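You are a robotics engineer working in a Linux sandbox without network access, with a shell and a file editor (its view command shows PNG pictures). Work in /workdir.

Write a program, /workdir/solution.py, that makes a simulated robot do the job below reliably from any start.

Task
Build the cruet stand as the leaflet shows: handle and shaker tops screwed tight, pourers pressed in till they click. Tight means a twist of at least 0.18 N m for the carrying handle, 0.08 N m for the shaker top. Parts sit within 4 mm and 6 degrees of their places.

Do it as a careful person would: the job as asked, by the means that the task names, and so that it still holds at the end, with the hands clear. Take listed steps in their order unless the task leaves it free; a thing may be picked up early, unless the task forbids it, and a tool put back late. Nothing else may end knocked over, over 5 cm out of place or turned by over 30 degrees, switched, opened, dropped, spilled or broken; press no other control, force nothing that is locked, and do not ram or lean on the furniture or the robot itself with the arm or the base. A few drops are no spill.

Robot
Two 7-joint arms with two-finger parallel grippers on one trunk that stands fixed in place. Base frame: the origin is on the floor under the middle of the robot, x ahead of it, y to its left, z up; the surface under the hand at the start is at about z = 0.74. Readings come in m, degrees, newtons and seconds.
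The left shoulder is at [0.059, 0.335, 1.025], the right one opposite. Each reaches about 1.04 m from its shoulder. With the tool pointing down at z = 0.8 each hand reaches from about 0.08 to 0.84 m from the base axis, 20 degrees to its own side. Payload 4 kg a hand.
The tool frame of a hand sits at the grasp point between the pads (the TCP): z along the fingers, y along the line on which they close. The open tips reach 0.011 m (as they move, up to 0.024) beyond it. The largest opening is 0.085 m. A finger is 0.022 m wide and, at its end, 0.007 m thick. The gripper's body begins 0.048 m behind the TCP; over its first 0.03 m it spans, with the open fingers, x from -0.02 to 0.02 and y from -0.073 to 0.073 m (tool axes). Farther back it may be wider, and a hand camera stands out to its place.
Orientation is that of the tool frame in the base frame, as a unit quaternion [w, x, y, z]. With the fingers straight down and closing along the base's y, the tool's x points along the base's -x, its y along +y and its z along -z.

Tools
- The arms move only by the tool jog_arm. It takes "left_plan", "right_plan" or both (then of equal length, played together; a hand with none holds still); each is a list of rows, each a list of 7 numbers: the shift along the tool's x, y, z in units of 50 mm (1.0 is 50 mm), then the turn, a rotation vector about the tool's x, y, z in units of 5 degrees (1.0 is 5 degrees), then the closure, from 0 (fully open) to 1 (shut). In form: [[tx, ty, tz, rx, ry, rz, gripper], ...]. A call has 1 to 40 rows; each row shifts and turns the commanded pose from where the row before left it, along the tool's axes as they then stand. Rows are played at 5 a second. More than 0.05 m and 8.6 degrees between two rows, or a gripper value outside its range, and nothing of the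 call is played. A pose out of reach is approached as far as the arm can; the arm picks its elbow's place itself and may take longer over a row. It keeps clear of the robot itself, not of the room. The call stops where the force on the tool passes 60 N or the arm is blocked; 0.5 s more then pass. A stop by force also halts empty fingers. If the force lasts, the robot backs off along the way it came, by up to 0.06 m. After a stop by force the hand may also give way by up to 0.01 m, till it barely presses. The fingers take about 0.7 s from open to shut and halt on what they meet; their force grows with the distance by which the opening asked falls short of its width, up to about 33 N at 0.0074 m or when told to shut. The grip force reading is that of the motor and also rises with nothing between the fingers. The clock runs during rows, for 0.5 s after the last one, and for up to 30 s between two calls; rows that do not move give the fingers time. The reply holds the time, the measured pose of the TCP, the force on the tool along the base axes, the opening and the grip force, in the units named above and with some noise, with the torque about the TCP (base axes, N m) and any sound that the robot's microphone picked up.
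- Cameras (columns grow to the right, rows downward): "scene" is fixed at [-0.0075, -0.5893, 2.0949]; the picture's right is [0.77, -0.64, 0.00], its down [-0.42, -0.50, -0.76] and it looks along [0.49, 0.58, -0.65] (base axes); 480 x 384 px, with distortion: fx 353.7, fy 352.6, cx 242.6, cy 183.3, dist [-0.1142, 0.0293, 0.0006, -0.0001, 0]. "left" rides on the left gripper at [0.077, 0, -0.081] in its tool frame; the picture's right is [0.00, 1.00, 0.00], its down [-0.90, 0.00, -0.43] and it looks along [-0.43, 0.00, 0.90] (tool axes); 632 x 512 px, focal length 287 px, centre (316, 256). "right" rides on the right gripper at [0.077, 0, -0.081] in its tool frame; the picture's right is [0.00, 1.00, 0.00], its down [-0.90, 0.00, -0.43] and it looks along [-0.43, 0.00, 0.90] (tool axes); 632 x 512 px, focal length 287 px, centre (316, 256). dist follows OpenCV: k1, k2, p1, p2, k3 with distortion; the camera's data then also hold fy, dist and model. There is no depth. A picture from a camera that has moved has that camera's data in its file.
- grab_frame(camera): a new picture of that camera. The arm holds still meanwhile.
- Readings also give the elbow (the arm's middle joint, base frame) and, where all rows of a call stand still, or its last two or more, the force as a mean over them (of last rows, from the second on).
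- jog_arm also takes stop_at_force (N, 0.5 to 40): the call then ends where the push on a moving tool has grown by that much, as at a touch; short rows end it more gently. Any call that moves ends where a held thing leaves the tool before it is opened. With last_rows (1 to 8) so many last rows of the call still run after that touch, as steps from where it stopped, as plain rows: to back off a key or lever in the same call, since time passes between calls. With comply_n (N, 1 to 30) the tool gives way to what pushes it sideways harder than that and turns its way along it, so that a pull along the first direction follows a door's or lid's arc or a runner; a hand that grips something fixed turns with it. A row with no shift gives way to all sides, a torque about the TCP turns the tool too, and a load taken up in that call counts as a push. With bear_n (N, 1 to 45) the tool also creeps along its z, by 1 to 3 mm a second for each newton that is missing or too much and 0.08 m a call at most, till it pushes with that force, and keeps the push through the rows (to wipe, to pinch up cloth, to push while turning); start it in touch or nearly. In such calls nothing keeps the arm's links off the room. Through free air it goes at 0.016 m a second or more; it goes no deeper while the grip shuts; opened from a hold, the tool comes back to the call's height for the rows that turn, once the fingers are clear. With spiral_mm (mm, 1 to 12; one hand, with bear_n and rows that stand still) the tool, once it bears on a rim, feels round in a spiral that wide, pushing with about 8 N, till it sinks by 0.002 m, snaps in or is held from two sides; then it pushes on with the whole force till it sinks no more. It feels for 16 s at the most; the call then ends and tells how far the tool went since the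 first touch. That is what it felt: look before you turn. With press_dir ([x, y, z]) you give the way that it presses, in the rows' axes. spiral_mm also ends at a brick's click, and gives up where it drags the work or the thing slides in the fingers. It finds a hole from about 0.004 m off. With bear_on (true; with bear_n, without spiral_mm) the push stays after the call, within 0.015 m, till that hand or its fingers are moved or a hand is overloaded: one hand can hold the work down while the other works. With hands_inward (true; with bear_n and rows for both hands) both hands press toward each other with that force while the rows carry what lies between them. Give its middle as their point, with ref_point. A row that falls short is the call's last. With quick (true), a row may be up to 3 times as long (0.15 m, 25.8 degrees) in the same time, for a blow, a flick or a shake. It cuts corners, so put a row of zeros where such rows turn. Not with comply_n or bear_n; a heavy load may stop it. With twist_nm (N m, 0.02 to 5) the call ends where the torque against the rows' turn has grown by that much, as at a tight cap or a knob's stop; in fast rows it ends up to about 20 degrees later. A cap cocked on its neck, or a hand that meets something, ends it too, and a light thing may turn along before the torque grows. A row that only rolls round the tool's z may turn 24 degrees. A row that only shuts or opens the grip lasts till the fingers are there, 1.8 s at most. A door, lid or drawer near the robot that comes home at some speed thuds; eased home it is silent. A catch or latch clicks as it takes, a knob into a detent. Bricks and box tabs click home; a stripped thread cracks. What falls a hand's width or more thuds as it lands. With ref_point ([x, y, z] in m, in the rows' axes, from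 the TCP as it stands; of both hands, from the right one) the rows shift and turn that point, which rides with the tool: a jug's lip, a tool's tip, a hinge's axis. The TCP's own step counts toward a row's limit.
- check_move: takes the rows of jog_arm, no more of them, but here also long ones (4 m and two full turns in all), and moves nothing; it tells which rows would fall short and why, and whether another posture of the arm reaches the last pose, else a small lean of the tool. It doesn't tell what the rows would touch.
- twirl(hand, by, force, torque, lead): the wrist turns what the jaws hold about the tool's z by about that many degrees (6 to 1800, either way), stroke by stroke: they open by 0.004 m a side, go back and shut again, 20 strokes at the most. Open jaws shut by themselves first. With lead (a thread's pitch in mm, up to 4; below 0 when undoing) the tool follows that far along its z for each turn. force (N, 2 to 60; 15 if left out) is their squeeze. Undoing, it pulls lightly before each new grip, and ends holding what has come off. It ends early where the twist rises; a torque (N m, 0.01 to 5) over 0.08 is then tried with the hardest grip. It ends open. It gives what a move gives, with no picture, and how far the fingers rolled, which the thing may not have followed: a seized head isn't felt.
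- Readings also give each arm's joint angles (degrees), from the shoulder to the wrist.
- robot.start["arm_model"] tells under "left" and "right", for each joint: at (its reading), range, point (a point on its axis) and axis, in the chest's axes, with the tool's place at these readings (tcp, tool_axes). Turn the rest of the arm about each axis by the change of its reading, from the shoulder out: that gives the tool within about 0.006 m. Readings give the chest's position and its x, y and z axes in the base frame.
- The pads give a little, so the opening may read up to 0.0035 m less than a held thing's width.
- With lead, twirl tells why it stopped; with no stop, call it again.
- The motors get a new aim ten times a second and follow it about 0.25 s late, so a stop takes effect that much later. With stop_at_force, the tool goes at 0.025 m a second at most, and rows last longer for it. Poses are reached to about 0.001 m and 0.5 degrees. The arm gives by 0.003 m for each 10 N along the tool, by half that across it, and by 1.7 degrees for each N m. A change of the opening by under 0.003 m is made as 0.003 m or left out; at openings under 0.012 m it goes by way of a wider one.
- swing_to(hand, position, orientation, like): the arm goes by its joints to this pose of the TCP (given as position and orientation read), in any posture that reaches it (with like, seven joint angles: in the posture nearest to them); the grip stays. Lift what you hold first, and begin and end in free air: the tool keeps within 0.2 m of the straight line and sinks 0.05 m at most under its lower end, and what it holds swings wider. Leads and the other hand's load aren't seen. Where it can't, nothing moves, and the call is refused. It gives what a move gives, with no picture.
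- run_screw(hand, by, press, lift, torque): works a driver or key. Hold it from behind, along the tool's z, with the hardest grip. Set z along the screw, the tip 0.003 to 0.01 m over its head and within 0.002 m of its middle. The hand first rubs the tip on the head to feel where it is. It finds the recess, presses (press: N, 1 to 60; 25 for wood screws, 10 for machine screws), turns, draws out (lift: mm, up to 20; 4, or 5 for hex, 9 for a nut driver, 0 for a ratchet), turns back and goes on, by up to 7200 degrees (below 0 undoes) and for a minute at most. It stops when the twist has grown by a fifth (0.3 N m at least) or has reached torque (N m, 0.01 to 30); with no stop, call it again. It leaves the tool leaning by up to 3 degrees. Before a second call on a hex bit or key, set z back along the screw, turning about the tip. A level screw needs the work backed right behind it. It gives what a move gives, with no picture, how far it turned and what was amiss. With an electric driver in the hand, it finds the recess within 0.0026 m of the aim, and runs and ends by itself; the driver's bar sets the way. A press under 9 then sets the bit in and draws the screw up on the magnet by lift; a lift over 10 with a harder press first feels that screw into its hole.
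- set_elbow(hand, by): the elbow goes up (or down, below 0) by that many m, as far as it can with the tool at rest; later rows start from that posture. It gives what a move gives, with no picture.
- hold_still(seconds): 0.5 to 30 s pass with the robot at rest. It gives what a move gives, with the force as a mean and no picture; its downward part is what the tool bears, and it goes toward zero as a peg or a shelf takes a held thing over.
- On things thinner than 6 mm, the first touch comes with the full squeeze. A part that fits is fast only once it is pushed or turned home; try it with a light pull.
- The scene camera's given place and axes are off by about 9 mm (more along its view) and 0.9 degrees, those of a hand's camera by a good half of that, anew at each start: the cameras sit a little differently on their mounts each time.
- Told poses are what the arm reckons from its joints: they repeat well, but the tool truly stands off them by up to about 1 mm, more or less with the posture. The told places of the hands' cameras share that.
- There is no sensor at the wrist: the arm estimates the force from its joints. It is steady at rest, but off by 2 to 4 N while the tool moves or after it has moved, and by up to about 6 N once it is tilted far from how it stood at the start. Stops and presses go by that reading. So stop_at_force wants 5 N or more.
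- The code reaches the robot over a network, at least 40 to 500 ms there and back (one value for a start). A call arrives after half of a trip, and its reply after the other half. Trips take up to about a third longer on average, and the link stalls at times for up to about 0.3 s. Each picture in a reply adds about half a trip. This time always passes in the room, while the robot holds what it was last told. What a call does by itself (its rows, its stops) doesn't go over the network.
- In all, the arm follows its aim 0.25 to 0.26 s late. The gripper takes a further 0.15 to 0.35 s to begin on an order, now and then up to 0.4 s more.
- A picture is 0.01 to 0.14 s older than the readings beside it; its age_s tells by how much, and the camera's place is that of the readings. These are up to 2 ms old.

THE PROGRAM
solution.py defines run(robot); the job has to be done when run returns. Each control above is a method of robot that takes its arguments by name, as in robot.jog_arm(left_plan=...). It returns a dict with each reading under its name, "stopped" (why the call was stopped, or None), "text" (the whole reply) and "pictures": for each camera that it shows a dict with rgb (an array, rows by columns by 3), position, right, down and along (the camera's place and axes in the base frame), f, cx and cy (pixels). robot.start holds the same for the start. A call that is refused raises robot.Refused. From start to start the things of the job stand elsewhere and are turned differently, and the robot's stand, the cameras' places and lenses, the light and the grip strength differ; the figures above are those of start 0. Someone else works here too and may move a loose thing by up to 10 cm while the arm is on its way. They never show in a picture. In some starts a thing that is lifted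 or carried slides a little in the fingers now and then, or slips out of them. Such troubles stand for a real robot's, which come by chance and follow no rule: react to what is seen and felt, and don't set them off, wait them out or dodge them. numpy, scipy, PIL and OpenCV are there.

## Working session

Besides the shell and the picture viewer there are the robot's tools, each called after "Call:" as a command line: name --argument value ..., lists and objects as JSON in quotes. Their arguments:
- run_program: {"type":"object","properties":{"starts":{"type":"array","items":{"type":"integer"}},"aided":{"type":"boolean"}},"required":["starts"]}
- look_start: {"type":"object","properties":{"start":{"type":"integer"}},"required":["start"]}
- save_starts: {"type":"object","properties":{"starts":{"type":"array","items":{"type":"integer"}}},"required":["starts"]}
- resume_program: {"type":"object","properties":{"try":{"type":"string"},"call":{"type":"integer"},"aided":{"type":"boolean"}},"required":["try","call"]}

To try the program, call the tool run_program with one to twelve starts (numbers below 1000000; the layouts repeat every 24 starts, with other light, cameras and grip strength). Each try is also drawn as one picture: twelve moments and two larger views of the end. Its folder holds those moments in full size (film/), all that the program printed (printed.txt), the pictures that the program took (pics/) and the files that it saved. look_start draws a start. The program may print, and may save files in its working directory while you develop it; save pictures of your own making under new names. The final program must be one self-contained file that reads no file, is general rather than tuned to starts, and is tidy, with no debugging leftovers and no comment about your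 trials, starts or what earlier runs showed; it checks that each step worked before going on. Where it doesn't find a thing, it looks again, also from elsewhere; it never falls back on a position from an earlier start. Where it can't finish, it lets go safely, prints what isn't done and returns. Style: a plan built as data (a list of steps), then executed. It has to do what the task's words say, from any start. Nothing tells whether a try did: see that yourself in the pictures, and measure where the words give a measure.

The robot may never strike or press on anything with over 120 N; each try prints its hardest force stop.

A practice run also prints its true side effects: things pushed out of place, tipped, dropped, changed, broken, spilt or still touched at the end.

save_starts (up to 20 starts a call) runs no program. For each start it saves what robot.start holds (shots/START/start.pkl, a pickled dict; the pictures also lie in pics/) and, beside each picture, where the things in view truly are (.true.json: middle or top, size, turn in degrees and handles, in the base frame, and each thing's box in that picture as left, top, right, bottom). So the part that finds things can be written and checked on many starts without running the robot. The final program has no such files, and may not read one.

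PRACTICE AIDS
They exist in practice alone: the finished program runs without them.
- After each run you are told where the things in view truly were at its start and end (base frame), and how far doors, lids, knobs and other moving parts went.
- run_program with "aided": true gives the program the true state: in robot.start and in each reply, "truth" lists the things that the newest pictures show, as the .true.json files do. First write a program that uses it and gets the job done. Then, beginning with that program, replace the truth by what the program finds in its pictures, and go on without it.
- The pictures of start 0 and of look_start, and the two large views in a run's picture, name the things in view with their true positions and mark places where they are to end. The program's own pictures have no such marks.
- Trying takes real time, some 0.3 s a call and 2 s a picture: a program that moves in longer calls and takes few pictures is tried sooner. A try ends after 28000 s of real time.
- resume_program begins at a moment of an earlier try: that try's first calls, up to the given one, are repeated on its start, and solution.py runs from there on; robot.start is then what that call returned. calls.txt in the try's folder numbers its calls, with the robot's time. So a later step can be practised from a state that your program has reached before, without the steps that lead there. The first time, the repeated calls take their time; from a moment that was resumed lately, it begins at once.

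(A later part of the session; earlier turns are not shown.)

```bash
cd /workdir && ls && wc -l src/* dev/log.py && cat dev/build.sh && cat src/a_shapes.py
```

```text
dev
pics
runs
shots
solution.py
src
start0
summ.py
summ2.py
v
  316 src/a_shapes.py
  390 src/b_vision.py
  157 src/c_arms.py
  238 src/d_plan.py
  396 src/e_job.py
   72 dev/log.py
 1569 total
#!/bin/bash
# usage: build.sh [extra dev file]
cd /workdir; cat src/[a-z]_*.py $1 > solution.py; python3 -c "import ast;ast.parse(open('solution.py').read())" && wc -l solution.py
"""Builds the cruet stand as its leaflet shows.

Both hand cameras survey the table, and the parts are found by fitting their outlines to the
pictures. The stand is drawn onto the free table in front of the robot. Each step of PLAN then
fetches one part, stands it up if it lies, sets it in, fastens it and checks the result.
"""
from dataclasses import dataclass, field
from functools import cache, cached_property
from itertools import combinations, product

import cv2
import numpy as np
from scipy.optimize import least_squares
from scipy.spatial.transform import Rotation

MM = 1e-3
TABLE = 0.74
X, Y, UP = np.eye(3)
SCATTER = np.random.default_rng(0).normal(size=(400, 6))


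class Trouble(Exception):
    """A step did not work out."""


# ---------------------------------------------------------------- geometry

def unit(v):
    v = np.asarray(v, float)
    return v / (np.linalg.norm(v, axis=-1, keepdims=True) + 1e-12)


def length(v):
    return np.linalg.norm(v, axis=-1)


def turn(axis, degrees):
    """Rotation matrix (or a stack of them) about an axis."""
    return Rotation.from_rotvec(unit(axis) * np.radians(degrees)[..., None]).as_matrix()


def angle(a, b):
    return np.degrees(np.arccos(np.clip(np.sum(unit(a) * unit(b), -1), -1, 1)))


def twist(a, b, axis):
    """The signed angle from a to b about an axis."""
    return np.degrees(np.arctan2(np.sum(np.cross(a, b) * axis, -1), np.sum(a * b, -1)))


def frame(z, x):
    """Axes with this z, and with x as near to the given x as can be."""
    z = unit(z)
    y = unit(np.cross(z, x + np.array([1e-7, 2e-7, 3e-7])))
    return np.stack(np.broadcast_arrays(np.cross(y, z), y, z), -1)


def steps(first, last, most):
    """The middles of equal pieces, none longer than most."""
    count = max(1, int(np.ceil(abs(last - first) / most)))
    return first + (np.arange(count) + 0.5) / count * (last - first)


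@dataclass
class Pose:
    """A place with three axes, or a stack of them."""
    p: np.ndarray
    R: np.ndarray = field(default_factory=lambda: np.eye(3))

    def __matmul__(self, other):
        if isinstance(other, Pose):
            return Pose(self.p + (self.R @ other.p[..., None])[..., 0], self.R @ other.R)
        return (self.p[:, None] if self.p.ndim > 1 else self.p) + other @ self.R.swapaxes(-1, -2)

    def __getitem__(self, index):
        return Pose(self.p[index], self.R[index])

    def inverse(self):
        return Pose(-self.p @ self.R, self.R.T)

    def shifted(self, by):
        p = self.p + by
        return Pose(p, np.broadcast_to(self.R, p.shape + (3,)).copy())

    def turned(self, rotation, about):
        """By a rotation vector in radians, about a point."""
        R = Rotation.from_rotvec(rotation).as_matrix()
        return Pose(about + R @ (self.p - about), R @ self.R)

    def spun(self, degrees):
        """About its own z."""
        return self @ Pose(np.zeros(np.shape(degrees) + (3,)), turn(UP, degrees))

    def gap(self, other):
        """Distance and angle to another pose."""
        return length(self.p - other.p), np.degrees(Rotation.from_matrix(self.R.T @ other.R).magnitude())

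    @property
    def z(self):
        return self.R[..., 2]


def stack(poses):
    return Pose(np.vstack([pose.p for pose in poses]), np.vstack([pose.R.reshape(-1, 3, 3) for pose in poses]))


def line(first, last, stride, sweep, extra_turns=0):
    """The poses on the straight way, so many m and degrees apart at most."""
    axis, tilt = np.cross(first.z, last.z), angle(first.z, last.z)
    roll = twist(turn(axis, tilt) @ first.R[:, 0], last.R[:, 0], last.z) + 360 * extra_turns
    count = int(np.ceil(max(1, length(last.p - first.p) / stride, np.hypot(tilt, roll) / sweep)))
    t = np.arange(1, count + 1) / count
    return Pose(first.p + t[:, None] * (last.p - first.p), turn(axis, t * tilt) @ first.R @ turn(UP, t * roll))


# ---------------------------------------------------------------- shapes

class Lathe:
    """A turned part, given from foot to top as (height, radius, paint from there on) in mm."""

    def __init__(self, *profile):
        self.z, self.r = np.array([corner[:2] for corner in profile]).T * MM
        self.height, self.reach = self.z[-1], self.z[-1] / 2 + self.r.max() / 2
        self.middle = self.height / 2 * UP
        self.normals = unit(np.c_[np.diff(self.z), -np.diff(self.r)])
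        paints = [corner[2] for corner in profile[:-1]]
        limbs, rings, skin = [], [], []
        for i, paint in enumerate(paints):
            z, r, dz, dr = self.z[i], self.r[i], *np.diff([self.z, self.r])[:, i]
            for t in steps(0, 1, 3 * MM / np.hypot(dz, dr)):
                if dz > 0:
                    limbs += [(z + t * dz, r + t * dr, dr / dz, side) for side in (-1, 1)]
                skin += [(z + t * dz, r + t * dr, a, i, PAINTS[paint].index)
                         for a in steps(-np.pi, np.pi, 3 * MM / (r + t * dr))]
            if i and (paint != paints[i - 1] or self.normals[i] @ self.normals[i - 1] < 0.8):
                rings += [(z, r, a, i) for a in steps(-np.pi, np.pi, 3 * MM / r)]
        self.limbs, self.rings, self.skin = (np.array(rows).T for rows in (limbs, rings, skin))
        self.around = np.c_[self.skin[1] * np.cos(self.skin[2]),
                            self.skin[1] * np.sin(self.skin[2]), self.skin[0]]

    def radius(self, z):
        return np.interp(z, self.z, self.r)

    def distance(self, points):
        """From the surface, below zero inside."""
        z, r = points[..., 2, None], np.hypot(points[..., 0], points[..., 1])[..., None]
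        dz, dr = np.diff(self.z), np.diff(self.r)
        t = np.clip(((z - self.z[:-1]) * dz + (r - self.r[:-1]) * dr) / (dz**2 + dr**2), 0, 1)
        gap = np.hypot(z - self.z[:-1] - t * dz, r - self.r[:-1] - t * dr).min(-1)
        return np.where(r[..., 0] < self.radius(z[..., 0]), -gap, gap)

    def hides(self, points, eye):
        ray = eye - points
        nearest = -np.sum(points[:, :2] * ray[:, :2], 1) / (np.sum(ray[:, :2]**2, 1) + 1e-12)
        t = np.c_[(self.z - points[:, 2:]) / (ray[:, 2:] + 1e-9), nearest, 1.5 * MM / length(ray)]
        limit = np.c_[np.tile(self.r, (len(t), 1)), self.radius(points[:, 2:] + t[:, -2:] * ray[:, 2:])]
        off = length(points[:, None, :2] + t[..., None] * ray[:, None, :2])
        return ((t > 1e-3) & (t < 1) & (off < limit - 0.4 * MM)).any(1)

    def _facing(self, band, z, r, a, eye):
        out, up = self.normals[band.astype(int)].T
        return (out * (eye[0] * np.cos(a) - r) + up * (eye[2] - z)) / length(eye - self.middle)

    def outline(self, eye):
        """Points and directions of the edges that show from the eye. Faces seen at a grazing
        angle mirror what lies behind them, so their edges are left out."""
        spin = frame(UP, eye)
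        eye = eye @ spin
        z, r, slope, side = self.limbs
        cos = (r + slope * (eye[2] - z)) / (eye[0] + 1e-9)
        sin = side * np.sqrt(np.maximum(1 - cos**2, 0))
        points, tangents = [np.c_[r * cos, r * sin, z]], [np.c_[slope * cos, slope * sin, side**2]]
        z, r, a, band = self.rings
        points = np.vstack(points + [np.c_[r * np.cos(a), r * np.sin(a), z]])
        tangents = np.vstack(tangents + [np.c_[-np.sin(a), np.cos(a), 0 * a]])
        facing = np.maximum(self._facing(band, z, r, a, eye), self._facing(band - 1, z, r, a, eye))
        across = length(np.cross(unit(tangents), unit(eye - points)))[:len(cos)]
        keep = np.r_[(abs(cos) < 0.95) & (across > 0.4), facing > 0.35] & ~self.hides(points, eye)
        return points[keep] @ spin.T, tangents[keep] @ spin.T

    def faces(self, eye):
        """Rows of (point, paint): on the surface that shows from the eye, and just beside it."""
        spin = frame(UP, eye)
        eye = eye @ spin
        z, r, a, band, paint = self.skin
        keep = (self._facing(band, z, r, a, eye) > 0.55) & ~self.hides(self.around, eye)
        beside = np.c_[0 * r, np.sign(a) * (r + 4 * MM), z][self.normals[band.astype(int), 0] > 0.9]
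        return (np.c_[self.around[keep] @ spin.T, paint[keep]],
                np.c_[beside @ spin.T, paint[self.normals[band.astype(int), 0] > 0.9]])


class Slab:
    """A plate with holes (x, y, radius) and posts (x, y, radius, top), in mm."""

    def __init__(self, size, paint, holes=(), posts=()):
        self.half, self.height = np.array(size[:2]) / 2 * MM, size[2] * MM
        self.middle, self.reach = self.height * UP, length(self.half)
        self.holes, self.posts = np.reshape(holes, (-1, 3)) * MM, np.reshape(posts, (-1, 4)) * MM
        a, b = self.half
        edges = [(x, side * b, self.height, 1, 0) for side in (-1, 1) for x in steps(-a, a, 6 * MM)]
        edges += [(side * a, y, self.height, 0, 1) for side in (-1, 1) for y in steps(-b, b, 6 * MM)]
        self.skirt = np.c_[edges, np.zeros(len(edges))] * [1, 1, 0, 1, 1, 1]
        for x, y, r, z in [(*hole, self.height) for hole in self.holes] + list(self.posts):
            edges += [(x + r * np.cos(t), y + r * np.sin(t), z, -np.sin(t), np.cos(t))
                      for t in steps(0, 2 * np.pi, 3 * MM / r)]
        self.edges = np.c_[edges, np.zeros(len(edges))]
        top = np.array([(x, y, self.height) for x in steps(-a, a, 8 * MM) for y in steps(-b, b, 8 * MM)])
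        self.top = top[self._inset(top) > 3 * MM]
        self.around = np.vstack([top, self.edges[:, :3], self.skirt[:, :3]])
        self.paint = PAINTS[paint].index

    def _inset(self, points):
        """How far the points lie within the plate's face."""
        beyond = abs(points[..., :2]) - self.half
        inset = -length(np.maximum(beyond, 0)) - np.minimum(beyond.max(-1), 0)
        for x, y, r in self.holes:
            inset = np.minimum(inset, length(points[..., :2] - [x, y]) - r)
        return inset

    def distance(self, points):
        z = points[..., 2]
        pairs = [(-self._inset(points), np.maximum(z - self.height, -z))]
        pairs += [(length(points[..., :2] - [x, y]) - r, z - top) for x, y, r, top in self.posts]
        return np.min([np.hypot(np.maximum(a, 0), np.maximum(b, 0)) + np.minimum(np.maximum(a, b), 0)
                       for a, b in pairs], 0)

    def hides(self, points, eye):
        t = (self.height - points[:, 2:]) / (eye[2] - points[:, 2:])
        return (t[:, 0] > 2e-3) & (self._inset(points + t * (eye - points)) > -0.5 * MM)

    def outline(self, eye):
        edges = np.vstack([self.edges, self.skirt[self._inset(self.skirt[:, :3] + (
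            eye - self.skirt[:, :3]) * self.height / eye[2]) < -1.5 * MM]])
        return edges[:, :3], edges[:, 3:]

    def faces(self, eye):
        beside = self.skirt[:, :3] * np.r_[1 + 10 * MM / self.half, 1] + self.middle
        return [np.c_[points, np.full(len(points), self.paint)] for points in (self.top, beside)]


@dataclass
class Paint:
    """Mean and spread of log brightness, log red/green and log blue/green."""
    index: int
    mean: tuple
    spread: tuple


PAINTS = {name: Paint(i, *look) for i, (name, look) in enumerate({
    "green": ((4.5, -0.26, -0.55), (0.6, 0.16, 0.2)),
    "brown": ((4.5, 0.57, -0.4), (0.5, 0.13, 0.11)),
    "white": ((5.5, 0.06, -0.14), (0.36, 0.07, 0.09)),
    "black": ((3.7, 0.07, -0.1), (0.58, 0.11, 0.11)),
    "blue": ((4.4, -0.08, 0.16), (0.7, 0.13, 0.16)),
    "red": ((4.5, 0.72, -0.19), (0.6, 0.14, 0.08)),
    "walnut": ((4.25, 0.34, -0.33), (0.36, 0.11, 0.16)),
    "birch": ((4.85, 0.17, -0.35), (0.4, 0.08, 0.12)),
    "chrome": ((4.9, 0.07, -0.11), (0.9, 0.09, 0.09)),
}.items())}


def cruet(paint):
    return Lathe((0, 0, paint), (0, 23, paint), (52, 23, "white"), (59, 23, paint), (62, 23, paint),
                 (70, 21.5, paint), (77, 19, paint), (84, 15, paint), (89, 10.7, paint),
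                 (112, 10.7, paint), (112, 5.7, "black"), (112, 0))


def shaker(paint):
    return Lathe((0, 0, paint), (0, 16.5, paint), (56, 16.5, paint), (58, 14.5, paint),
                 (58, 11.8, paint), (66, 11.8, paint), (66, 9, "black"), (66, 0))


RAIL_HOLES = [(-48, 26, 24.2), (48, 26, 24.2), (-52, -33, 17.5), (52, -33, 17.5), (0, -35, 15),
              (0, 26, 4.5), (-26, -9, 3.3), (26, -9, 3.3)]
SHAPES = {
    "red board": Slab((240, 190, 18), "red", posts=[(55, -60, 3.2, 30)]),
    "white board": Slab((240, 200, 10), "white"),
    "leaflet": Slab((420, 305, 3), "white"),
    "stand": Slab((160, 120, 16), "walnut", posts=[(0, 26, 12.5, 44), (0, 26, 3.8, 68),
                                                   (-26, -9, 6, 44), (26, -9, 6, 44)]),
    "rail": Slab((160, 120, 8), "walnut", holes=RAIL_HOLES),
    "oil cruet": cruet("green"),
    "vinegar cruet": cruet("brown"),
    "salt shaker": shaker("white"),
    "pepper shaker": shaker("black"),
    "pot": Lathe((0, 0, "blue"), (0, 14, "blue"), (54, 14, "blue"), (54, 10.5, "birch"),
                 (62, 7, "birch"), (65, 3, "birch"), (66, 0)),
    "handle": Lathe((0, 0, "chrome"), (0, 12.5, "chrome"), (18, 12.5, "chrome"), (24, 5, "chrome"),
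                    (100, 5, "walnut"), (100, 8, "walnut"), (107, 15, "walnut"),
                    (121, 15, "walnut"), (127, 10, "walnut"), (127, 0)),
    "pourer": Lathe((0, 0, "black"), (0, 5, "black"), (12, 5, "chrome"), (12, 10.5, "chrome"),
                    (22, 10.5, "chrome"), (26, 3.7, "chrome"), (52, 2.2, "chrome"), (52, 0)),
    "top": Lathe((0, 0, "chrome"), (0, 15, "chrome"), (12, 15, "chrome"), (17, 11, "chrome"), (17, 0)),
}


@dataclass(eq=False)
class Thing:
    kind: str
    pose: Pose

    @property
    def shape(self):
        return SHAPES[self.kind]

    @property
    def middle(self):
        return self.pose @ self.shape.middle

    def distance(self, points):
        return self.shape.distance(self.pose.inverse() @ points)

    def hides(self, points, eye):
        back = self.pose.inverse()
        return self.shape.hides(back @ points, back @ eye)
```

```bash
cd /workdir && cat src/b_vision.py
```

```text
# ---------------------------------------------------------------- pictures

def camera_pose(picture):
    axes = np.array([picture["right"], picture["down"], picture["along"]]).T
    return Pose(np.array(picture["position"]), Rotation.from_matrix(axes).as_matrix())


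def lens(picture):
    return np.array([[picture["f"], 0, picture["cx"] - 0.5], [0, picture["f"], picture["cy"] - 0.5],
                     [0, 0, 1]])


def sample(image, pixels):
    flat = np.nan_to_num(pixels.reshape(len(pixels), -1, 2)).astype(np.float32)
    found = cv2.remap(image, flat, None, cv2.INTER_LINEAR, borderMode=cv2.BORDER_REPLICATE)
    return found.reshape(pixels.shape[:-1] + image.shape[2:])


@dataclass
class Camera:
    """How a hand's camera sits off its told place, and the tint that evens out its colours."""
    mount: Pose = field(default_factory=lambda: Pose(np.zeros(3)))
    tint: tuple = (1, 1, 1)


class View:
    """A picture, less what the boxes round the fingers cover."""

    def __init__(self, picture, camera, boxes):
        self.rgb, self.told, self.lens = picture["rgb"], camera_pose(picture), lens(picture)
        self.adopt(camera)
        self.free = np.ones(self.rgb.shape[:2], np.uint8)
        for corners in boxes:
            outline = np.clip(self.project(corners)[0], -2e4, 2e4)
            cv2.fillConvexPoly(self.free, cv2.convexHull(np.int32(outline)), 0)
        self.free = cv2.erode(self.free, np.ones((5, 5), np.uint8), borderValue=0)

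    def adopt(self, camera):
        pose = self.told @ camera.mount
        self.eye, self.matrix, self.tint = pose.p, self.lens @ pose.R.T, camera.tint

    def project(self, points):
        h = (points - self.eye) @ self.matrix.T
        depth = np.maximum(h[..., 2:], 1e-3)
        return h[..., :2] / depth, depth

    def index(self, pixels):
        """Where the pixels lie in a flattened map; those outside come to lie on its rim."""
        rows, columns = self.free.shape
        u, v = np.clip(pixels[..., 0] + 0.5, 0, columns - 1), np.clip(pixels[..., 1] + 0.5, 0, rows - 1)
        return v.astype(np.int32) * columns + u.astype(np.int32)

    def shows(self, points, things=()):
        seen = self.free.ravel()[self.index(self.project(points)[0])] > 0
        for thing in things:
            seen &= ~thing.hides(points, self.eye)
        return seen

    @cached_property
    def maps(self):
        """Flattened maps: of the edges' direction, blurred much and little, and of each paint."""
        zoom = np.clip(0.3 / (self.eye[2] - TABLE), 1, 2)
        smooth = cv2.GaussianBlur(self.rgb * np.float32(self.tint), (0, 0), 0.7 * zoom)
        tone = np.log(smooth + 25)
        du, dv = (cv2.Sobel(tone, -1, *order, scale=zoom / 8) for order in ((1, 0), (0, 1)))
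        uu, vv, uv = (np.einsum("ijk,ijk->ij", a, b) for a, b in ((du, du), (dv, dv), (du, dv)))
        grain = np.dstack([vv - uu, -2 * uv]) / (uu + vv + 0.07**2)[..., None]
        grains = [np.int8(127 * cv2.GaussianBlur(grain, (0, 0), blur * zoom)).reshape(-1, 2) for blur in (2.5, 0.8)]
        red, green, blue = np.log(smooth + 8).reshape(-1, 3).T
        looks = (red + green + blue) / 3, red - green, blue - green
        paints = [np.exp(-0.5 * sum(((a - m) / s)**2 for a, m, s in zip(looks, paint.mean, paint.spread)))
                  for paint in PAINTS.values()]
        busy = cv2.GaussianBlur(np.sqrt(uu + vv), (0, 0), 2.5 * zoom).ravel()
        paints[PAINTS["chrome"].index] *= busy**2 / (busy**2 + 0.05**2)
        return grains, np.uint8(255 * np.array(paints))

    def edges(self, points, tangents, reach):
        """For each model edge: how far across it the picture has one (pixels), how strong that is,
        and how many pixels it moves across for a shift of the point."""
        pixels, depth = self.project(points)
        slopes = (self.matrix[:2] - pixels[:, :, None] * self.matrix[2]) / depth[:, :, None]
        along = unit(np.einsum("nij,nj->ni", slopes, tangents))
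        across = along[:, ::-1] * [1, -1]
        offsets = np.arange(-reach - 1.5, reach + 1.6, 0.5)
        grid = (pixels[:, None, None] + offsets[:, None, None] * across[:, None, None]
                + np.array([-1.5, 0, 1.5])[:, None] * along[:, None, None])
        tone = np.log(sample(self.rgb.astype(np.float32), grid) + 25)
        middle = tone.mean(2)
        rise = length(middle[:, 3:-1] + middle[:, 4:] - middle[:, 1:-3] - middle[:, :-4]) / 3
        rise -= 0.5 * length(tone[:, 2:-2, 2] - tone[:, 2:-2, 0]) / 3
        offsets = offsets[2:-2]
        left, peak, right = rise[:, :-2], rise[:, 1:-1], rise[:, 2:]
        merit = np.where((peak >= left) & (peak > right), peak / (abs(peak) + 0.08), 0)
        best = np.argmax(merit * np.exp(-0.5 * (offsets[1:-1] / reach)**2), 1)
        left, peak, right, merit = (a[np.arange(len(best)), best] for a in (left, peak, right, merit))
        shift = offsets[1:-1][best] + 0.25 * (right - left) / np.maximum(2 * peak - left - right, 1e-6) * (merit > 0)
        return shift, np.maximum(merit, 0), np.einsum("ni,nij->nj", across, slopes)


def calibrate(views):
    """Finds the camera's mount from the marks on the table that its pictures share, and its tint
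    from the table's wood."""
    table = np.array(list(product(steps(0.22, 0.8, 0.01), steps(-0.6, 0.6, 0.01), [TABLE])))
    sift, marks, colours = cv2.SIFT_create(1200, contrastThreshold=0.01, enable_precise_upscale=True), [], []
    for view in views:
        pixels = view.project(table[view.shows(table)])[0]
        colours.append(sample(view.rgb, pixels[None])[0])
        mask = cv2.fillConvexPoly(0 * view.free, cv2.convexHull(np.int32(pixels)), 1) * view.free
        keys, looks = sift.detectAndCompute(cv2.cvtColor(view.rgb, cv2.COLOR_RGB2GRAY), mask)
        if len(keys) > 1:
            marks.append((view.told, np.array([(*key.pt, 1) for key in keys]) @ np.linalg.inv(view.lens).T, looks))
    pairs = [(a[0], a[1][best.queryIdx], b[0], b[1][best.trainIdx]) for a, b in combinations(marks, 2)
             for best, second in cv2.BFMatcher().knnMatch(a[2], b[2], 2) if best.distance < 0.75 * second.distance]
    if len(pairs) < 50:
        raise Trouble("a camera shows too little of the table")
    told, rays = stack([pose for pair in pairs for pose in pair[::2]]), np.vstack([pair[1::2] for pair in pairs])

    def mount(x):
        return Pose(x[:3], Rotation.from_rotvec(x[3:]).as_matrix())

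    def misses(x):
        cameras = told @ mount(x)
        out = (cameras.R @ rays[..., None])[..., 0]
        hits = cameras.p + out * (TABLE - cameras.p[:, 2:]) / out[:, 2:]
        return (hits[::2] - hits[1::2])[:, :2] / MM

    x = np.zeros(6)
    for limit in (50, 15, 5, 2.5):
        good = length(misses(x)) < limit
        x = least_squares(lambda x: misses(x)[good].ravel(), x, loss="cauchy", f_scale=limit / 5, x_scale=0.01).x
    colours = np.vstack(colours) + 1.0
    warmth = colours[:, 0] / colours[:, 2]
    wood = colours[(warmth >= np.percentile(warmth, 55)) & (warmth <= np.percentile(warmth, 85))]
    return Camera(mount(x), np.array([186, 146, 101]) / np.median(wood, 0))


def visible_outline(thing, view, others):
    points, tangents = thing.shape.outline(thing.pose.inverse() @ view.eye)
    points, tangents = thing.pose @ points, tangents @ thing.pose.R.T
    near = [other for other in others if other is not thing and length(np.cross(
        other.middle - thing.middle, unit(view.eye - thing.middle))) < other.shape.reach + thing.shape.reach]
    seen = view.shows(points, near)
    return points[seen], tangents[seen]


def refine(thing, views, others, leeway, axes=np.eye(3), reaches=(5, 3, 2, 2)):
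    """Fits the thing's outline to the views. leeway is how far it may lie from its present pose:
    mm along and degrees about the axes. Returns the fitted thing and how much of it is confirmed."""
    others = [other for other in others if other is not thing]
    stiffness = np.kron(np.eye(2), axes) / np.r_[np.array(leeway[:3]) * MM, np.radians(leeway[3:])]
    stiffness, moved = stiffness @ stiffness.T, np.zeros(6)
    thing, confirmed = Thing(thing.kind, thing.pose), 0
    for reach in reaches:
        found, middle = [], thing.middle
        for view in views:
            points, tangents = visible_outline(thing, view, others)
            if len(points) > 8:
                shift, merit, slope = view.edges(points, tangents, reach)
                found.append(np.c_[shift, merit, slope, np.cross(points - middle, slope)])
        if not found:
            return thing, 0
        found = np.vstack(found)
        shift, merit, slope, step = found[:, 0], found[:, 1], found[:, 2:], np.zeros(6)
        for spread in (1, 0.6, 0.4, 0.3):
            weight = merit**2 / (1 + ((shift - slope @ step) / (spread * reach))**2)**2 / 4
            step = np.linalg.solve(slope.T * weight @ slope + stiffness,
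                                   slope.T @ (weight * shift) - stiffness @ moved)
        moved += step
        thing.pose = thing.pose.turned(step[3:], middle).shifted(step[:3])
        confirmed = np.mean(merit * np.exp(-0.5 * (shift - slope @ step)**2))
    return thing, confirmed


# ---------------------------------------------------------------- finding things

@dataclass
class Cue:
    """A blob that gives a thing away: its paint, its radius, its station on the thing's axis, its
    height above the floor (all mm), the tilt of that axis, and the mark that such a find needs."""
    paint: str
    radius: float
    station: float
    above: float
    tilt: float = 0
    pass_mark: float = 0.9


CUES = {
    "red board": [Cue("red", 70, 18, 18)],
    "white board": [Cue("white", 90, 10, 10)],
    "leaflet": [Cue("white", 130, 0, 132, 60)],
    "rail": [Cue("walnut", 60, 8, above, 0, 1.15) for above in (20, 8, 52)],
    "stand": [Cue("walnut", 60, 16, 16)],
    "oil cruet": [Cue("green", 22, 75, 75, 0, 0.8), Cue("green", 22, 35, 25, 90, 0.95)],
    "vinegar cruet": [Cue("brown", 22, 75, 75, 0, 0.8), Cue("brown", 22, 35, 25, 90, 0.95)],
    "pot": [Cue("blue", 14, 42, 42), Cue("blue", 14, 27, 14, 90, 1)],
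    "pepper shaker": [Cue("black", 16, 56, 56), Cue("black", 17, 30, 18, 90)],
    "salt shaker": [Cue("black", 9, 66, 66, 0, 0.65), Cue("white", 17, 30, 18, 90, 1.1)],
    "handle": [Cue("walnut", 15, 114, 114), Cue("walnut", 15, 114, 15, 90), Cue("chrome", 12, 9, 13, 90)],
    "top": [Cue("chrome", 14, 15, 15, 0, 0.75), Cue("chrome", 14, 2, 15, 180, 1), Cue("chrome", 14, 8, 15, 90, 1.2)],
    "pourer": [Cue("chrome", 10, 24, 12, 0, 0.8), Cue("chrome", 10, 24, 24, 0, 0.95),
               Cue("black", 6, 6, 10.5, 90), Cue("chrome", 10, 18, 10.5, 90)],
}


@cache
def templates(kind):
    """Samples of the outline, of the faces and from beside them, for each angle of view."""
    shape, table = SHAPES[kind], []
    for slant in steps(0, 180, 6) if isinstance(shape, Lathe) else [0]:
        eye = shape.middle + turn(Y, slant) @ UP * (0.3 if slant else 30)
        groups = np.hstack(shape.outline(eye)), *shape.faces(eye)
        table.append([rows[np.int32(steps(0, len(rows), len(rows) / count + 1e-9))]
                      for rows, count in zip(groups, (40, 20, 12))])
    return [np.float32(group) for group in zip(*table)]


def sight(kind, points, views, others):
    """For each view, how much it counts for things of this kind at these points."""
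    ranges = np.array([length(points - view.eye) for view in views])
    if isinstance(SHAPES[kind], Slab):
        return (ranges < 0.55) / ranges**2
    weights = np.array([view.shows(points, others) for view in views]) * (ranges < 0.65) / ranges**2
    return weights * (weights >= np.sort(weights, 0)[-min(7, len(views))])


def agreement(kind, feet, axes, views, weights, sharp):
    """How well each of many poses agrees with the views: in its edges, in the paint of its faces,
    and in that paint not going on beside it."""
    shape, (outline, faces, beside) = SHAPES[kind], templates(kind)
    groups = np.repeat(np.eye(3, dtype=np.float32), [t.shape[1] for t in (outline, faces, beside)], 0)
    total, counts = np.zeros((len(feet), 3)), np.tile(3 * groups.sum(0), (len(feet), 1))
    for view, weight in zip(views, weights):
        seen = np.flatnonzero(weight)
        if not len(seen):
            continue
        R, row = axes[seen], np.zeros(len(seen), int)
        if isinstance(shape, Lathe):
            ray = view.eye - feet[seen] - R @ shape.middle
            R, row = frame(R[..., 2], ray), np.minimum(angle(R[..., 2], ray) // 6, 29).astype(int)
        to_image = np.float32(view.matrix @ R).transpose(0, 2, 1)
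        points = np.concatenate([outline[..., :3], faces[..., :3], beside[..., :3]], 1)[row] @ to_image
        points += np.float32((feet[seen] - view.eye) @ view.matrix.T)[:, None]
        pixels = points[..., :2] / np.maximum(points[..., 2:], 1e-3)
        index, count, (grains, paints) = view.index(pixels), outline.shape[1], view.maps
        tangents = outline[row, :, 3:] @ to_image
        u, v = np.moveaxis(tangents[..., :2] - pixels[:, :count] * tangents[..., 2:], -1, 0)
        grain = grains[sharp][index[:, :count]]
        edges = (grain[..., 0] * (u * u - v * v) + grain[..., 1] * (2 * u * v)) / (u * u + v * v + 1e-9)
        colours = paints[np.int32(np.c_[faces[..., 3], beside[..., 3]])[row], index[:, count:]]
        free = view.free.ravel()[index] * np.float32(weight[seen, None])
        total[seen] += (np.c_[edges / 127, colours / np.float32(255)] * free) @ groups
        counts[seen] += free @ groups
    return total / counts


def floor_under(points, things):
    height = np.full(points.shape[:-1], TABLE)
    for thing in things:
        if thing.kind in ("red board", "white board", "stand", "rail"):
            local = (points[..., :2] - thing.pose.p[:2]) @ thing.pose.R[:2, :2]
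            above = (abs(local) < thing.shape.half + 3 * MM).all(-1)
            height = np.where(above, np.maximum(height, thing.middle[2]), height)
    return height


def blobs(cue, area, views, others, peaks, cells):
    """Places in the area (low and high corner) that look like the cue: so many that stand out most
    from what is round them, and so many of the most alike."""
    cell = np.clip(cue.radius / 3, 3, 20) * MM
    grid = np.stack(np.meshgrid(*[steps(low, high, cell) for low, high in zip(*area)]), -1)
    grid = np.dstack([grid, floor_under(grid, others) + cue.above * MM])
    total, weights = np.zeros(grid.shape[:2]), np.full(grid.shape[:2], 4.0)
    for view in views:
        pixels, depth = view.project(grid)
        index = view.index(pixels)
        weight = view.free.ravel()[index] / depth[..., 0]**2
        total += weight * view.maps[1][PAINTS[cue.paint].index][index]
        weights += weight
    near, wide = (cv2.GaussianBlur(total / weights, (0, 0), k * cue.radius * MM / cell) for k in (0.5, 1.4))
    contrast, found = near - wide, []
    for merit, count in ((contrast * (contrast == cv2.dilate(contrast, np.ones((3, 3)))), peaks),
                         (near - 0.3 * wide, cells)):
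        spots = grid.reshape(-1, 3)[np.argsort(-merit.ravel())[:4 * count]]
        for thing in others:
            spots = spots[thing.distance(spots) > 0.3 * min(cue.radius, 15) * MM]
        found.append(spots[:count])
    return np.vstack(found)


def leeway_of(thing):
    if thing.kind == "leaflet":
        return 20, 20, 0.5, 0.2, 0.2, 5
    return (8, 8, 0.4, 0.05, 0.05, 5) if abs(thing.pose.z[2]) > 0.999 else (8, 8, 4, 5, 5, 8)


def climb(kind, cue, spots, axes, weights, views, others):
    """Shifts and turns poses stepwise about the cue's spot to where they agree best with the views,
    dropping the poorer ones on the way. Returns the best few that differ."""
    flat, lying = isinstance(SHAPES[kind], Slab), cue.tilt == 90
    moves, stride = np.eye(5)[[0, 1] + [2, 3] * lying + [4] * (flat or lying)], (16 if flat else 5) * MM
    for share in (0, 1, 1, 0.6, 0.6, 0.4, 0.4, 0.25) + flat * (0.12, 0.12):
        tried = np.vstack([np.zeros(5), moves, -moves])[:None if share else 1] * share
        spots = (spots[:, None] + stride * tried[:, :3] @ frame(UP, axes[..., 0]).transpose(0, 2, 1)).reshape(-1, 3)
        axes = (turn(UP, 8 * tried[:, 4]) @ axes[:, None] @ turn(X, 8 * tried[:, 3])).reshape(-1, 3, 3)
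        if not lying:
            spots[:, 2] = floor_under(spots, others) + cue.above * MM
        feet, sharp = spots - axes[..., 2] * cue.station * MM, int(0 < stride * share < 2.5 * MM)
        marks = agreement(kind, feet, axes, views, np.repeat(weights, len(tried), 1), sharp)
        merit = (marks @ [2 - 0.8 * sharp, 0.5, -0.3]).reshape(-1, len(tried))
        chosen = (np.arange(len(merit)) * len(tried) + merit.argmax(1))[np.argsort(-merit.max(1))]
        bins = np.round(np.c_[spots[chosen, :2] / stride, 4 * axes[chosen, :2, 0]])
        unlike = np.sort(np.unique(bins, axis=0, return_index=True)[1])
        chosen = chosen[unlike[:max(20, int(0.75 * len(merit))) if share else 150]]
        spots, feet, axes, weights = spots[chosen], feet[chosen], axes[chosen], weights[:, chosen // len(tried)]
    found, merit = [], merit.ravel()[chosen]
    for i in np.flatnonzero(merit >= merit[0] - 0.3):
        if all(length(feet[i] - thing.pose.p) > 6 * MM for thing in found):
            found.append(Thing(kind, Pose(feet[i], axes[i])))
    return found


def shake_up(thing, views, others):
    """Tries a lying thing end for end, and slid along and tipped."""
    cue = Cue("", 0, thing.shape.height / 2 / MM, 0, 90)
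    level = frame(thing.pose.z, np.cross(UP, thing.pose.z))
    variants = [(thing.middle + slide * thing.pose.z + lift * UP, level @ turn(X, tip) @ turn(Y, flip))
                for slide in steps(-15 * MM, 15 * MM, 6 * MM) for lift in (0, 6 * MM)
                for tip in (-14, 0, 14) for flip in (0, 180)]
    spots, axes = map(np.array, zip(*variants))
    weights = np.repeat(sight(thing.kind, thing.middle[None], views, others), len(spots), 1)
    return climb(thing.kind, cue, spots, axes, weights, views, others)[:2]


def candidates(kind, cue, area, views, others):
    flat, lying = isinstance(SHAPES[kind], Slab), cue.tilt == 90
    yaws = steps(*{"leaflet": (-120, -60), "red board": (-90, 90)}.get(kind, (0, 360)), 12 if flat or lying else 360)
    seeds = blobs(cue, area, views, others, 0 if flat else 50, 0 if lying else 4000 // len(yaws))
    if not len(seeds):
        return []
    axes = np.tile(turn(UP, yaws) @ turn(X, cue.tilt), (len(seeds), 1, 1))
    weights = np.repeat(sight(kind, seeds, views, others), len(yaws), 1)
    found = climb(kind, cue, np.repeat(seeds, len(yaws), 0), axes, weights, views, others)
    if lying:
        apart = [a for i, a in enumerate(found) if all(length(a.middle - b.middle) > 0.03 for b in found[:i])]
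        found = [variant for thing in apart[:3] for variant in shake_up(thing, views, others)]
    return found[:6]


def mark_of(thing, views, others, confirmed):
    """How well the views bear the thing out; a true find makes about 1.2."""
    weights = sight(thing.kind, thing.middle[None], views, others)
    edges, paint, beside = agreement(thing.kind, thing.pose.p[None], thing.pose.R[None], views, weights, 1)[0]
    return confirmed + 1.2 * edges + 0.5 * paint - 0.3 * beside - 2 * max(0, 0.3 - paint)


def judge(thing, views, others, leeway=None, axes=np.eye(3)):
    """Fits the thing to the views that show it best; returns its mark and the fitted thing."""
    others = [other for other in others if other is not thing]
    views = [v for v, weight in zip(views, sight(thing.kind, thing.middle[None], views, others)) if weight]
    if not views:
        return 0, thing
    thing, confirmed = refine(thing, views, others, leeway or leeway_of(thing), axes)
    return mark_of(thing, views, others, confirmed), thing


def jiggle(thing, views, leeway, axes=np.eye(3)):
    """The thing where it agrees best with the views, among poses scattered within the leeway."""
    spread, best = np.r_[np.array(leeway[:3]) * MM, np.radians(leeway[3:])], np.zeros((1, 6))
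    weights = np.full((len(views), len(SCATTER) + 1), 20.0)
    for share in (1, 0.5, 0.25, 0.12):
        moves = np.vstack([best[0], np.resize(best, SCATTER.shape) + share * spread * SCATTER])
        R = Rotation.from_rotvec(moves[:, 3:] @ axes.T).as_matrix() @ thing.pose.R
        feet = thing.middle + moves[:, :3] @ axes.T - R @ thing.shape.middle
        order = np.argsort(-agreement(thing.kind, feet, R, views, weights, int(share < 0.3)) @ [1.6, 0.5, -0.3])
        best = moves[order[:10]]
    return Thing(thing.kind, Pose(feet[order[0]], R[order[0]]))


def find(kind, area, views, others):
    """The best find of this kind in the area, or None."""
    finds = []
    for cue in CUES[kind]:
        for candidate in candidates(kind, cue, area, views, others):
            mark, thing = judge(candidate, views, others)
            if all(other.distance(thing.middle) > 0 or isinstance(other.shape, Slab) for other in others):
                finds.append((mark - cue.pass_mark, thing))
    margin, thing = max(finds, key=lambda found: found[0], default=(0, None))
    return thing if margin > 0 else None
```

```bash
cd /workdir && cat src/c_arms.py
```

```text
# ---------------------------------------------------------------- arms

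DOWN = np.diag([-1.0, 1, -1])
WIDEST = 0.085
CAMERA, GAZE = np.array([0.077, 0, -0.082]), np.array([-0.43, 0, 0.903])
UPPER_ARM, FOREARM, WRIST = 0.421, 0.314, 0.309
JOINT_RANGES = np.array([(-85, 85), (-30, 110), (-90, 90), (18, 138), (-150, 150), (15, 112), (-168, 168)])


def pointing(yaw, lean=0):
    """The tool's axes: straight down, then leaned so that its camera's side sinks, then turned."""
    return turn(UP, yaw) @ turn(Y, -lean) @ DOWN


def fingertip(width):
    """How far the fingers reach beyond the TCP."""
    return np.sqrt(0.0575**2 - (width / 2 - 0.0057)**2) - 0.033


def hand_boxes(width):
    """Boxes (low and high corner, tool frame) round the fingers, the palm, and the rest."""
    inner, tip = width / 2 / MM, fingertip(width) / MM
    finger = np.array([[(-11, inner, tip - 38), (11, inner + 7, tip)],
                       [(-11, inner + 6, tip - 38), (11, inner + 14, tip - 5)],
                       [(-20, inner, tip - 68), (20, inner + 32, tip - 40)]])
    body = [[(-21, -76, -100), (21, 76, -48)], [(-40, -44, -140), (40, 44, -80)],
            [(38, -19, -122), (100, 19, -82)], [(-58, -22, -124), (-30, 22, -84)],
            [(-48, -48, -175), (83, 48, -132)], [(-48, -48, -355), (48, 48, -175)]]
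    return np.vstack([finger, np.sort(finger * [1, -1, 1], 1), body]) * MM


def corners(box):
    return np.array(list(product(*box.T)))


@cache
def hand_balls(millimetres):
    """Balls (centre and radius, tool frame) that fill the hand at this opening."""
    balls = []
    for box in hand_boxes(millimetres * MM):
        radius = (box[1] - box[0]).min() / 2
        counts = 1 + np.ceil((box[1] - box[0] - 2 * radius) / (1.2 * radius) - 1e-6).astype(int)
        rows = [np.linspace(low + radius, high - radius, count) for low, high, count in zip(*box, counts)]
        rim = [corner + (other - corner) * t for corner, other in combinations(corners(box), 2) for t in (0, 0.5, 1)
               if np.count_nonzero(other - corner) == 1 and min(corner[2], other[2]) > -0.18]
        balls += [(*centre, radius) for centre in product(*rows)] + [(*point, 0) for point in rim]
    return np.unique(np.round(balls, 5), axis=0)


def plain(values):
    return np.asarray(values, float).tolist()


class Arm:
    """One arm, with its latest readings and what it holds."""

    def __init__(self, robot, side):
        self.robot, self.side, self.sign = robot, side, 1 if side == "left" else -1
        self.shoulder = np.add(robot.start["chest position"], robot.start["arm_model"][side]["point"][1])
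        self.rest = Pose(np.array([0.35, 0.45 * self.sign, 1.05]), pointing(30 + 90 * self.sign))
        self.camera, self.closure = Camera(), 0.0
        self.held, self.in_hand, self.held_width = None, None, 0
        self.note(robot.start)

    def note(self, reply):
        w, x, y, z = reply[self.side + "_orientation"]
        self.pose = Pose(np.array(reply[self.side + "_position"]), Rotation.from_quat([x, y, z, w]).as_matrix())
        self.width, self.reply = reply[self.side + "_grip_width"], reply
        if self.held:
            self.held.pose = self.pose @ self.in_hand
        return reply["stopped"]

    def joints(self, tools):
        """The joint angles for these poses of the tool, with the elbow up."""
        reach = tools.p - WRIST * tools.z - self.shoulder
        across, span = unit(np.cross(UP, reach)), length(reach)
        elbow, rise = np.degrees(np.arccos(np.clip([
            (span**2 - UPPER_ARM**2 - FOREARM**2) / (2 * UPPER_ARM * FOREARM),
            (span**2 + UPPER_ARM**2 - FOREARM**2) / (2 * UPPER_ARM * span)], -1, 1)))
        shoulder = angle(UP, reach) - rise
        forearm = turn(across, shoulder + elbow) @ UP
        hinge = unit(np.cross(forearm, tools.z))
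        return np.stack([self.sign * twist(across, Y, UP), shoulder, 0 * span, elbow,
                         self.sign * twist(across, hinge, forearm), angle(forearm, tools.z),
                         self.sign * twist(hinge, -tools.R[..., 1], tools.z)], -1)

    def slack(self, tools):
        """How many degrees the joints have left in these poses; below zero they are out of reach."""
        joints = self.joints(tools)
        slack = np.minimum(joints - JOINT_RANGES[:, 0], JOINT_RANGES[:, 1] - joints).min(-1)
        return np.minimum(slack, ((tools.p - WRIST * tools.z)[..., 0] - 0.25) / (3 * MM))

    def balls(self):
        """Balls that fill the hand and cover what it holds."""
        balls = hand_balls(round(self.width / MM))
        if not self.held:
            return balls
        points = self.held.shape.around
        points = self.in_hand @ points[::1 + len(points) // 150]
        return np.vstack([balls, np.c_[points, np.zeros(len(points))]])

    def jog(self, rows, **options):
        return self.note(self.robot.jog_arm(**{self.side + "_plan": plain(rows)}, **options))

    def move(self, goal, stride=0.04, sweep=8, extra_turns=0, **options):
        """Goes straight to the goal; returns why it stopped early, or None."""
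        poses = line(self.pose, goal, stride, sweep, extra_turns)
        for first in range(0, len(poses.p), 40):
            rows, here = [], self.pose
            for pose in poses[first:first + 40]:
                step, here = here.inverse() @ pose, pose
                rows.append([*step.p / 0.05, *Rotation.from_matrix(step.R).as_rotvec(degrees=True) / 5, self.closure])
            if stopped := self.jog(rows, **options):
                return stopped
        return None

    def settle(self, goal):
        """Takes out what is left between the tool and a goal close by."""
        for _ in range(2):
            distance, degrees = self.pose.gap(goal)
            if distance > 0.3 * MM or degrees > 0.25:
                self.move(goal, 0.01)

    def feel(self, goal, stride, force):
        """Goes towards the goal till it touches something; returns how far it stays off."""
        left = length(goal.p - self.pose.p)
        while self.move(goal, stride, 2, stop_at_force=force):
            before, left = left, length(goal.p - self.pose.p)
            if before - left < 1.5 * MM:
                break
        return length(goal.p - self.pose.p)

    def swing(self, goal):
        x, y, z, w = Rotation.from_matrix(goal.R).as_quat()
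        return self.note(self.robot.swing_to(hand=self.side, position=plain(goal.p), orientation=plain([w, x, y, z]),
                                             like=plain(self.joints(goal))))

    def stay(self, rows=1, **options):
        return self.jog([[0] * 6 + [self.closure]] * rows, **options)

    def open(self, width):
        self.held, self.closure = None, max(0.0, 1 - width / WIDEST)
        self.stay()

    def shut(self):
        self.closure = 1.0
        self.stay()

    def hold(self, thing, in_hand):
        self.held, self.in_hand, self.held_width = thing, in_hand, self.width
        thing.pose = self.pose @ in_hand

    def look(self):
        picture = self.robot.grab_frame(camera=self.side)["pictures"][self.side]
        return View(picture, self.camera, [self.pose @ corners(box) for box in hand_boxes(self.width)[:7]])
```

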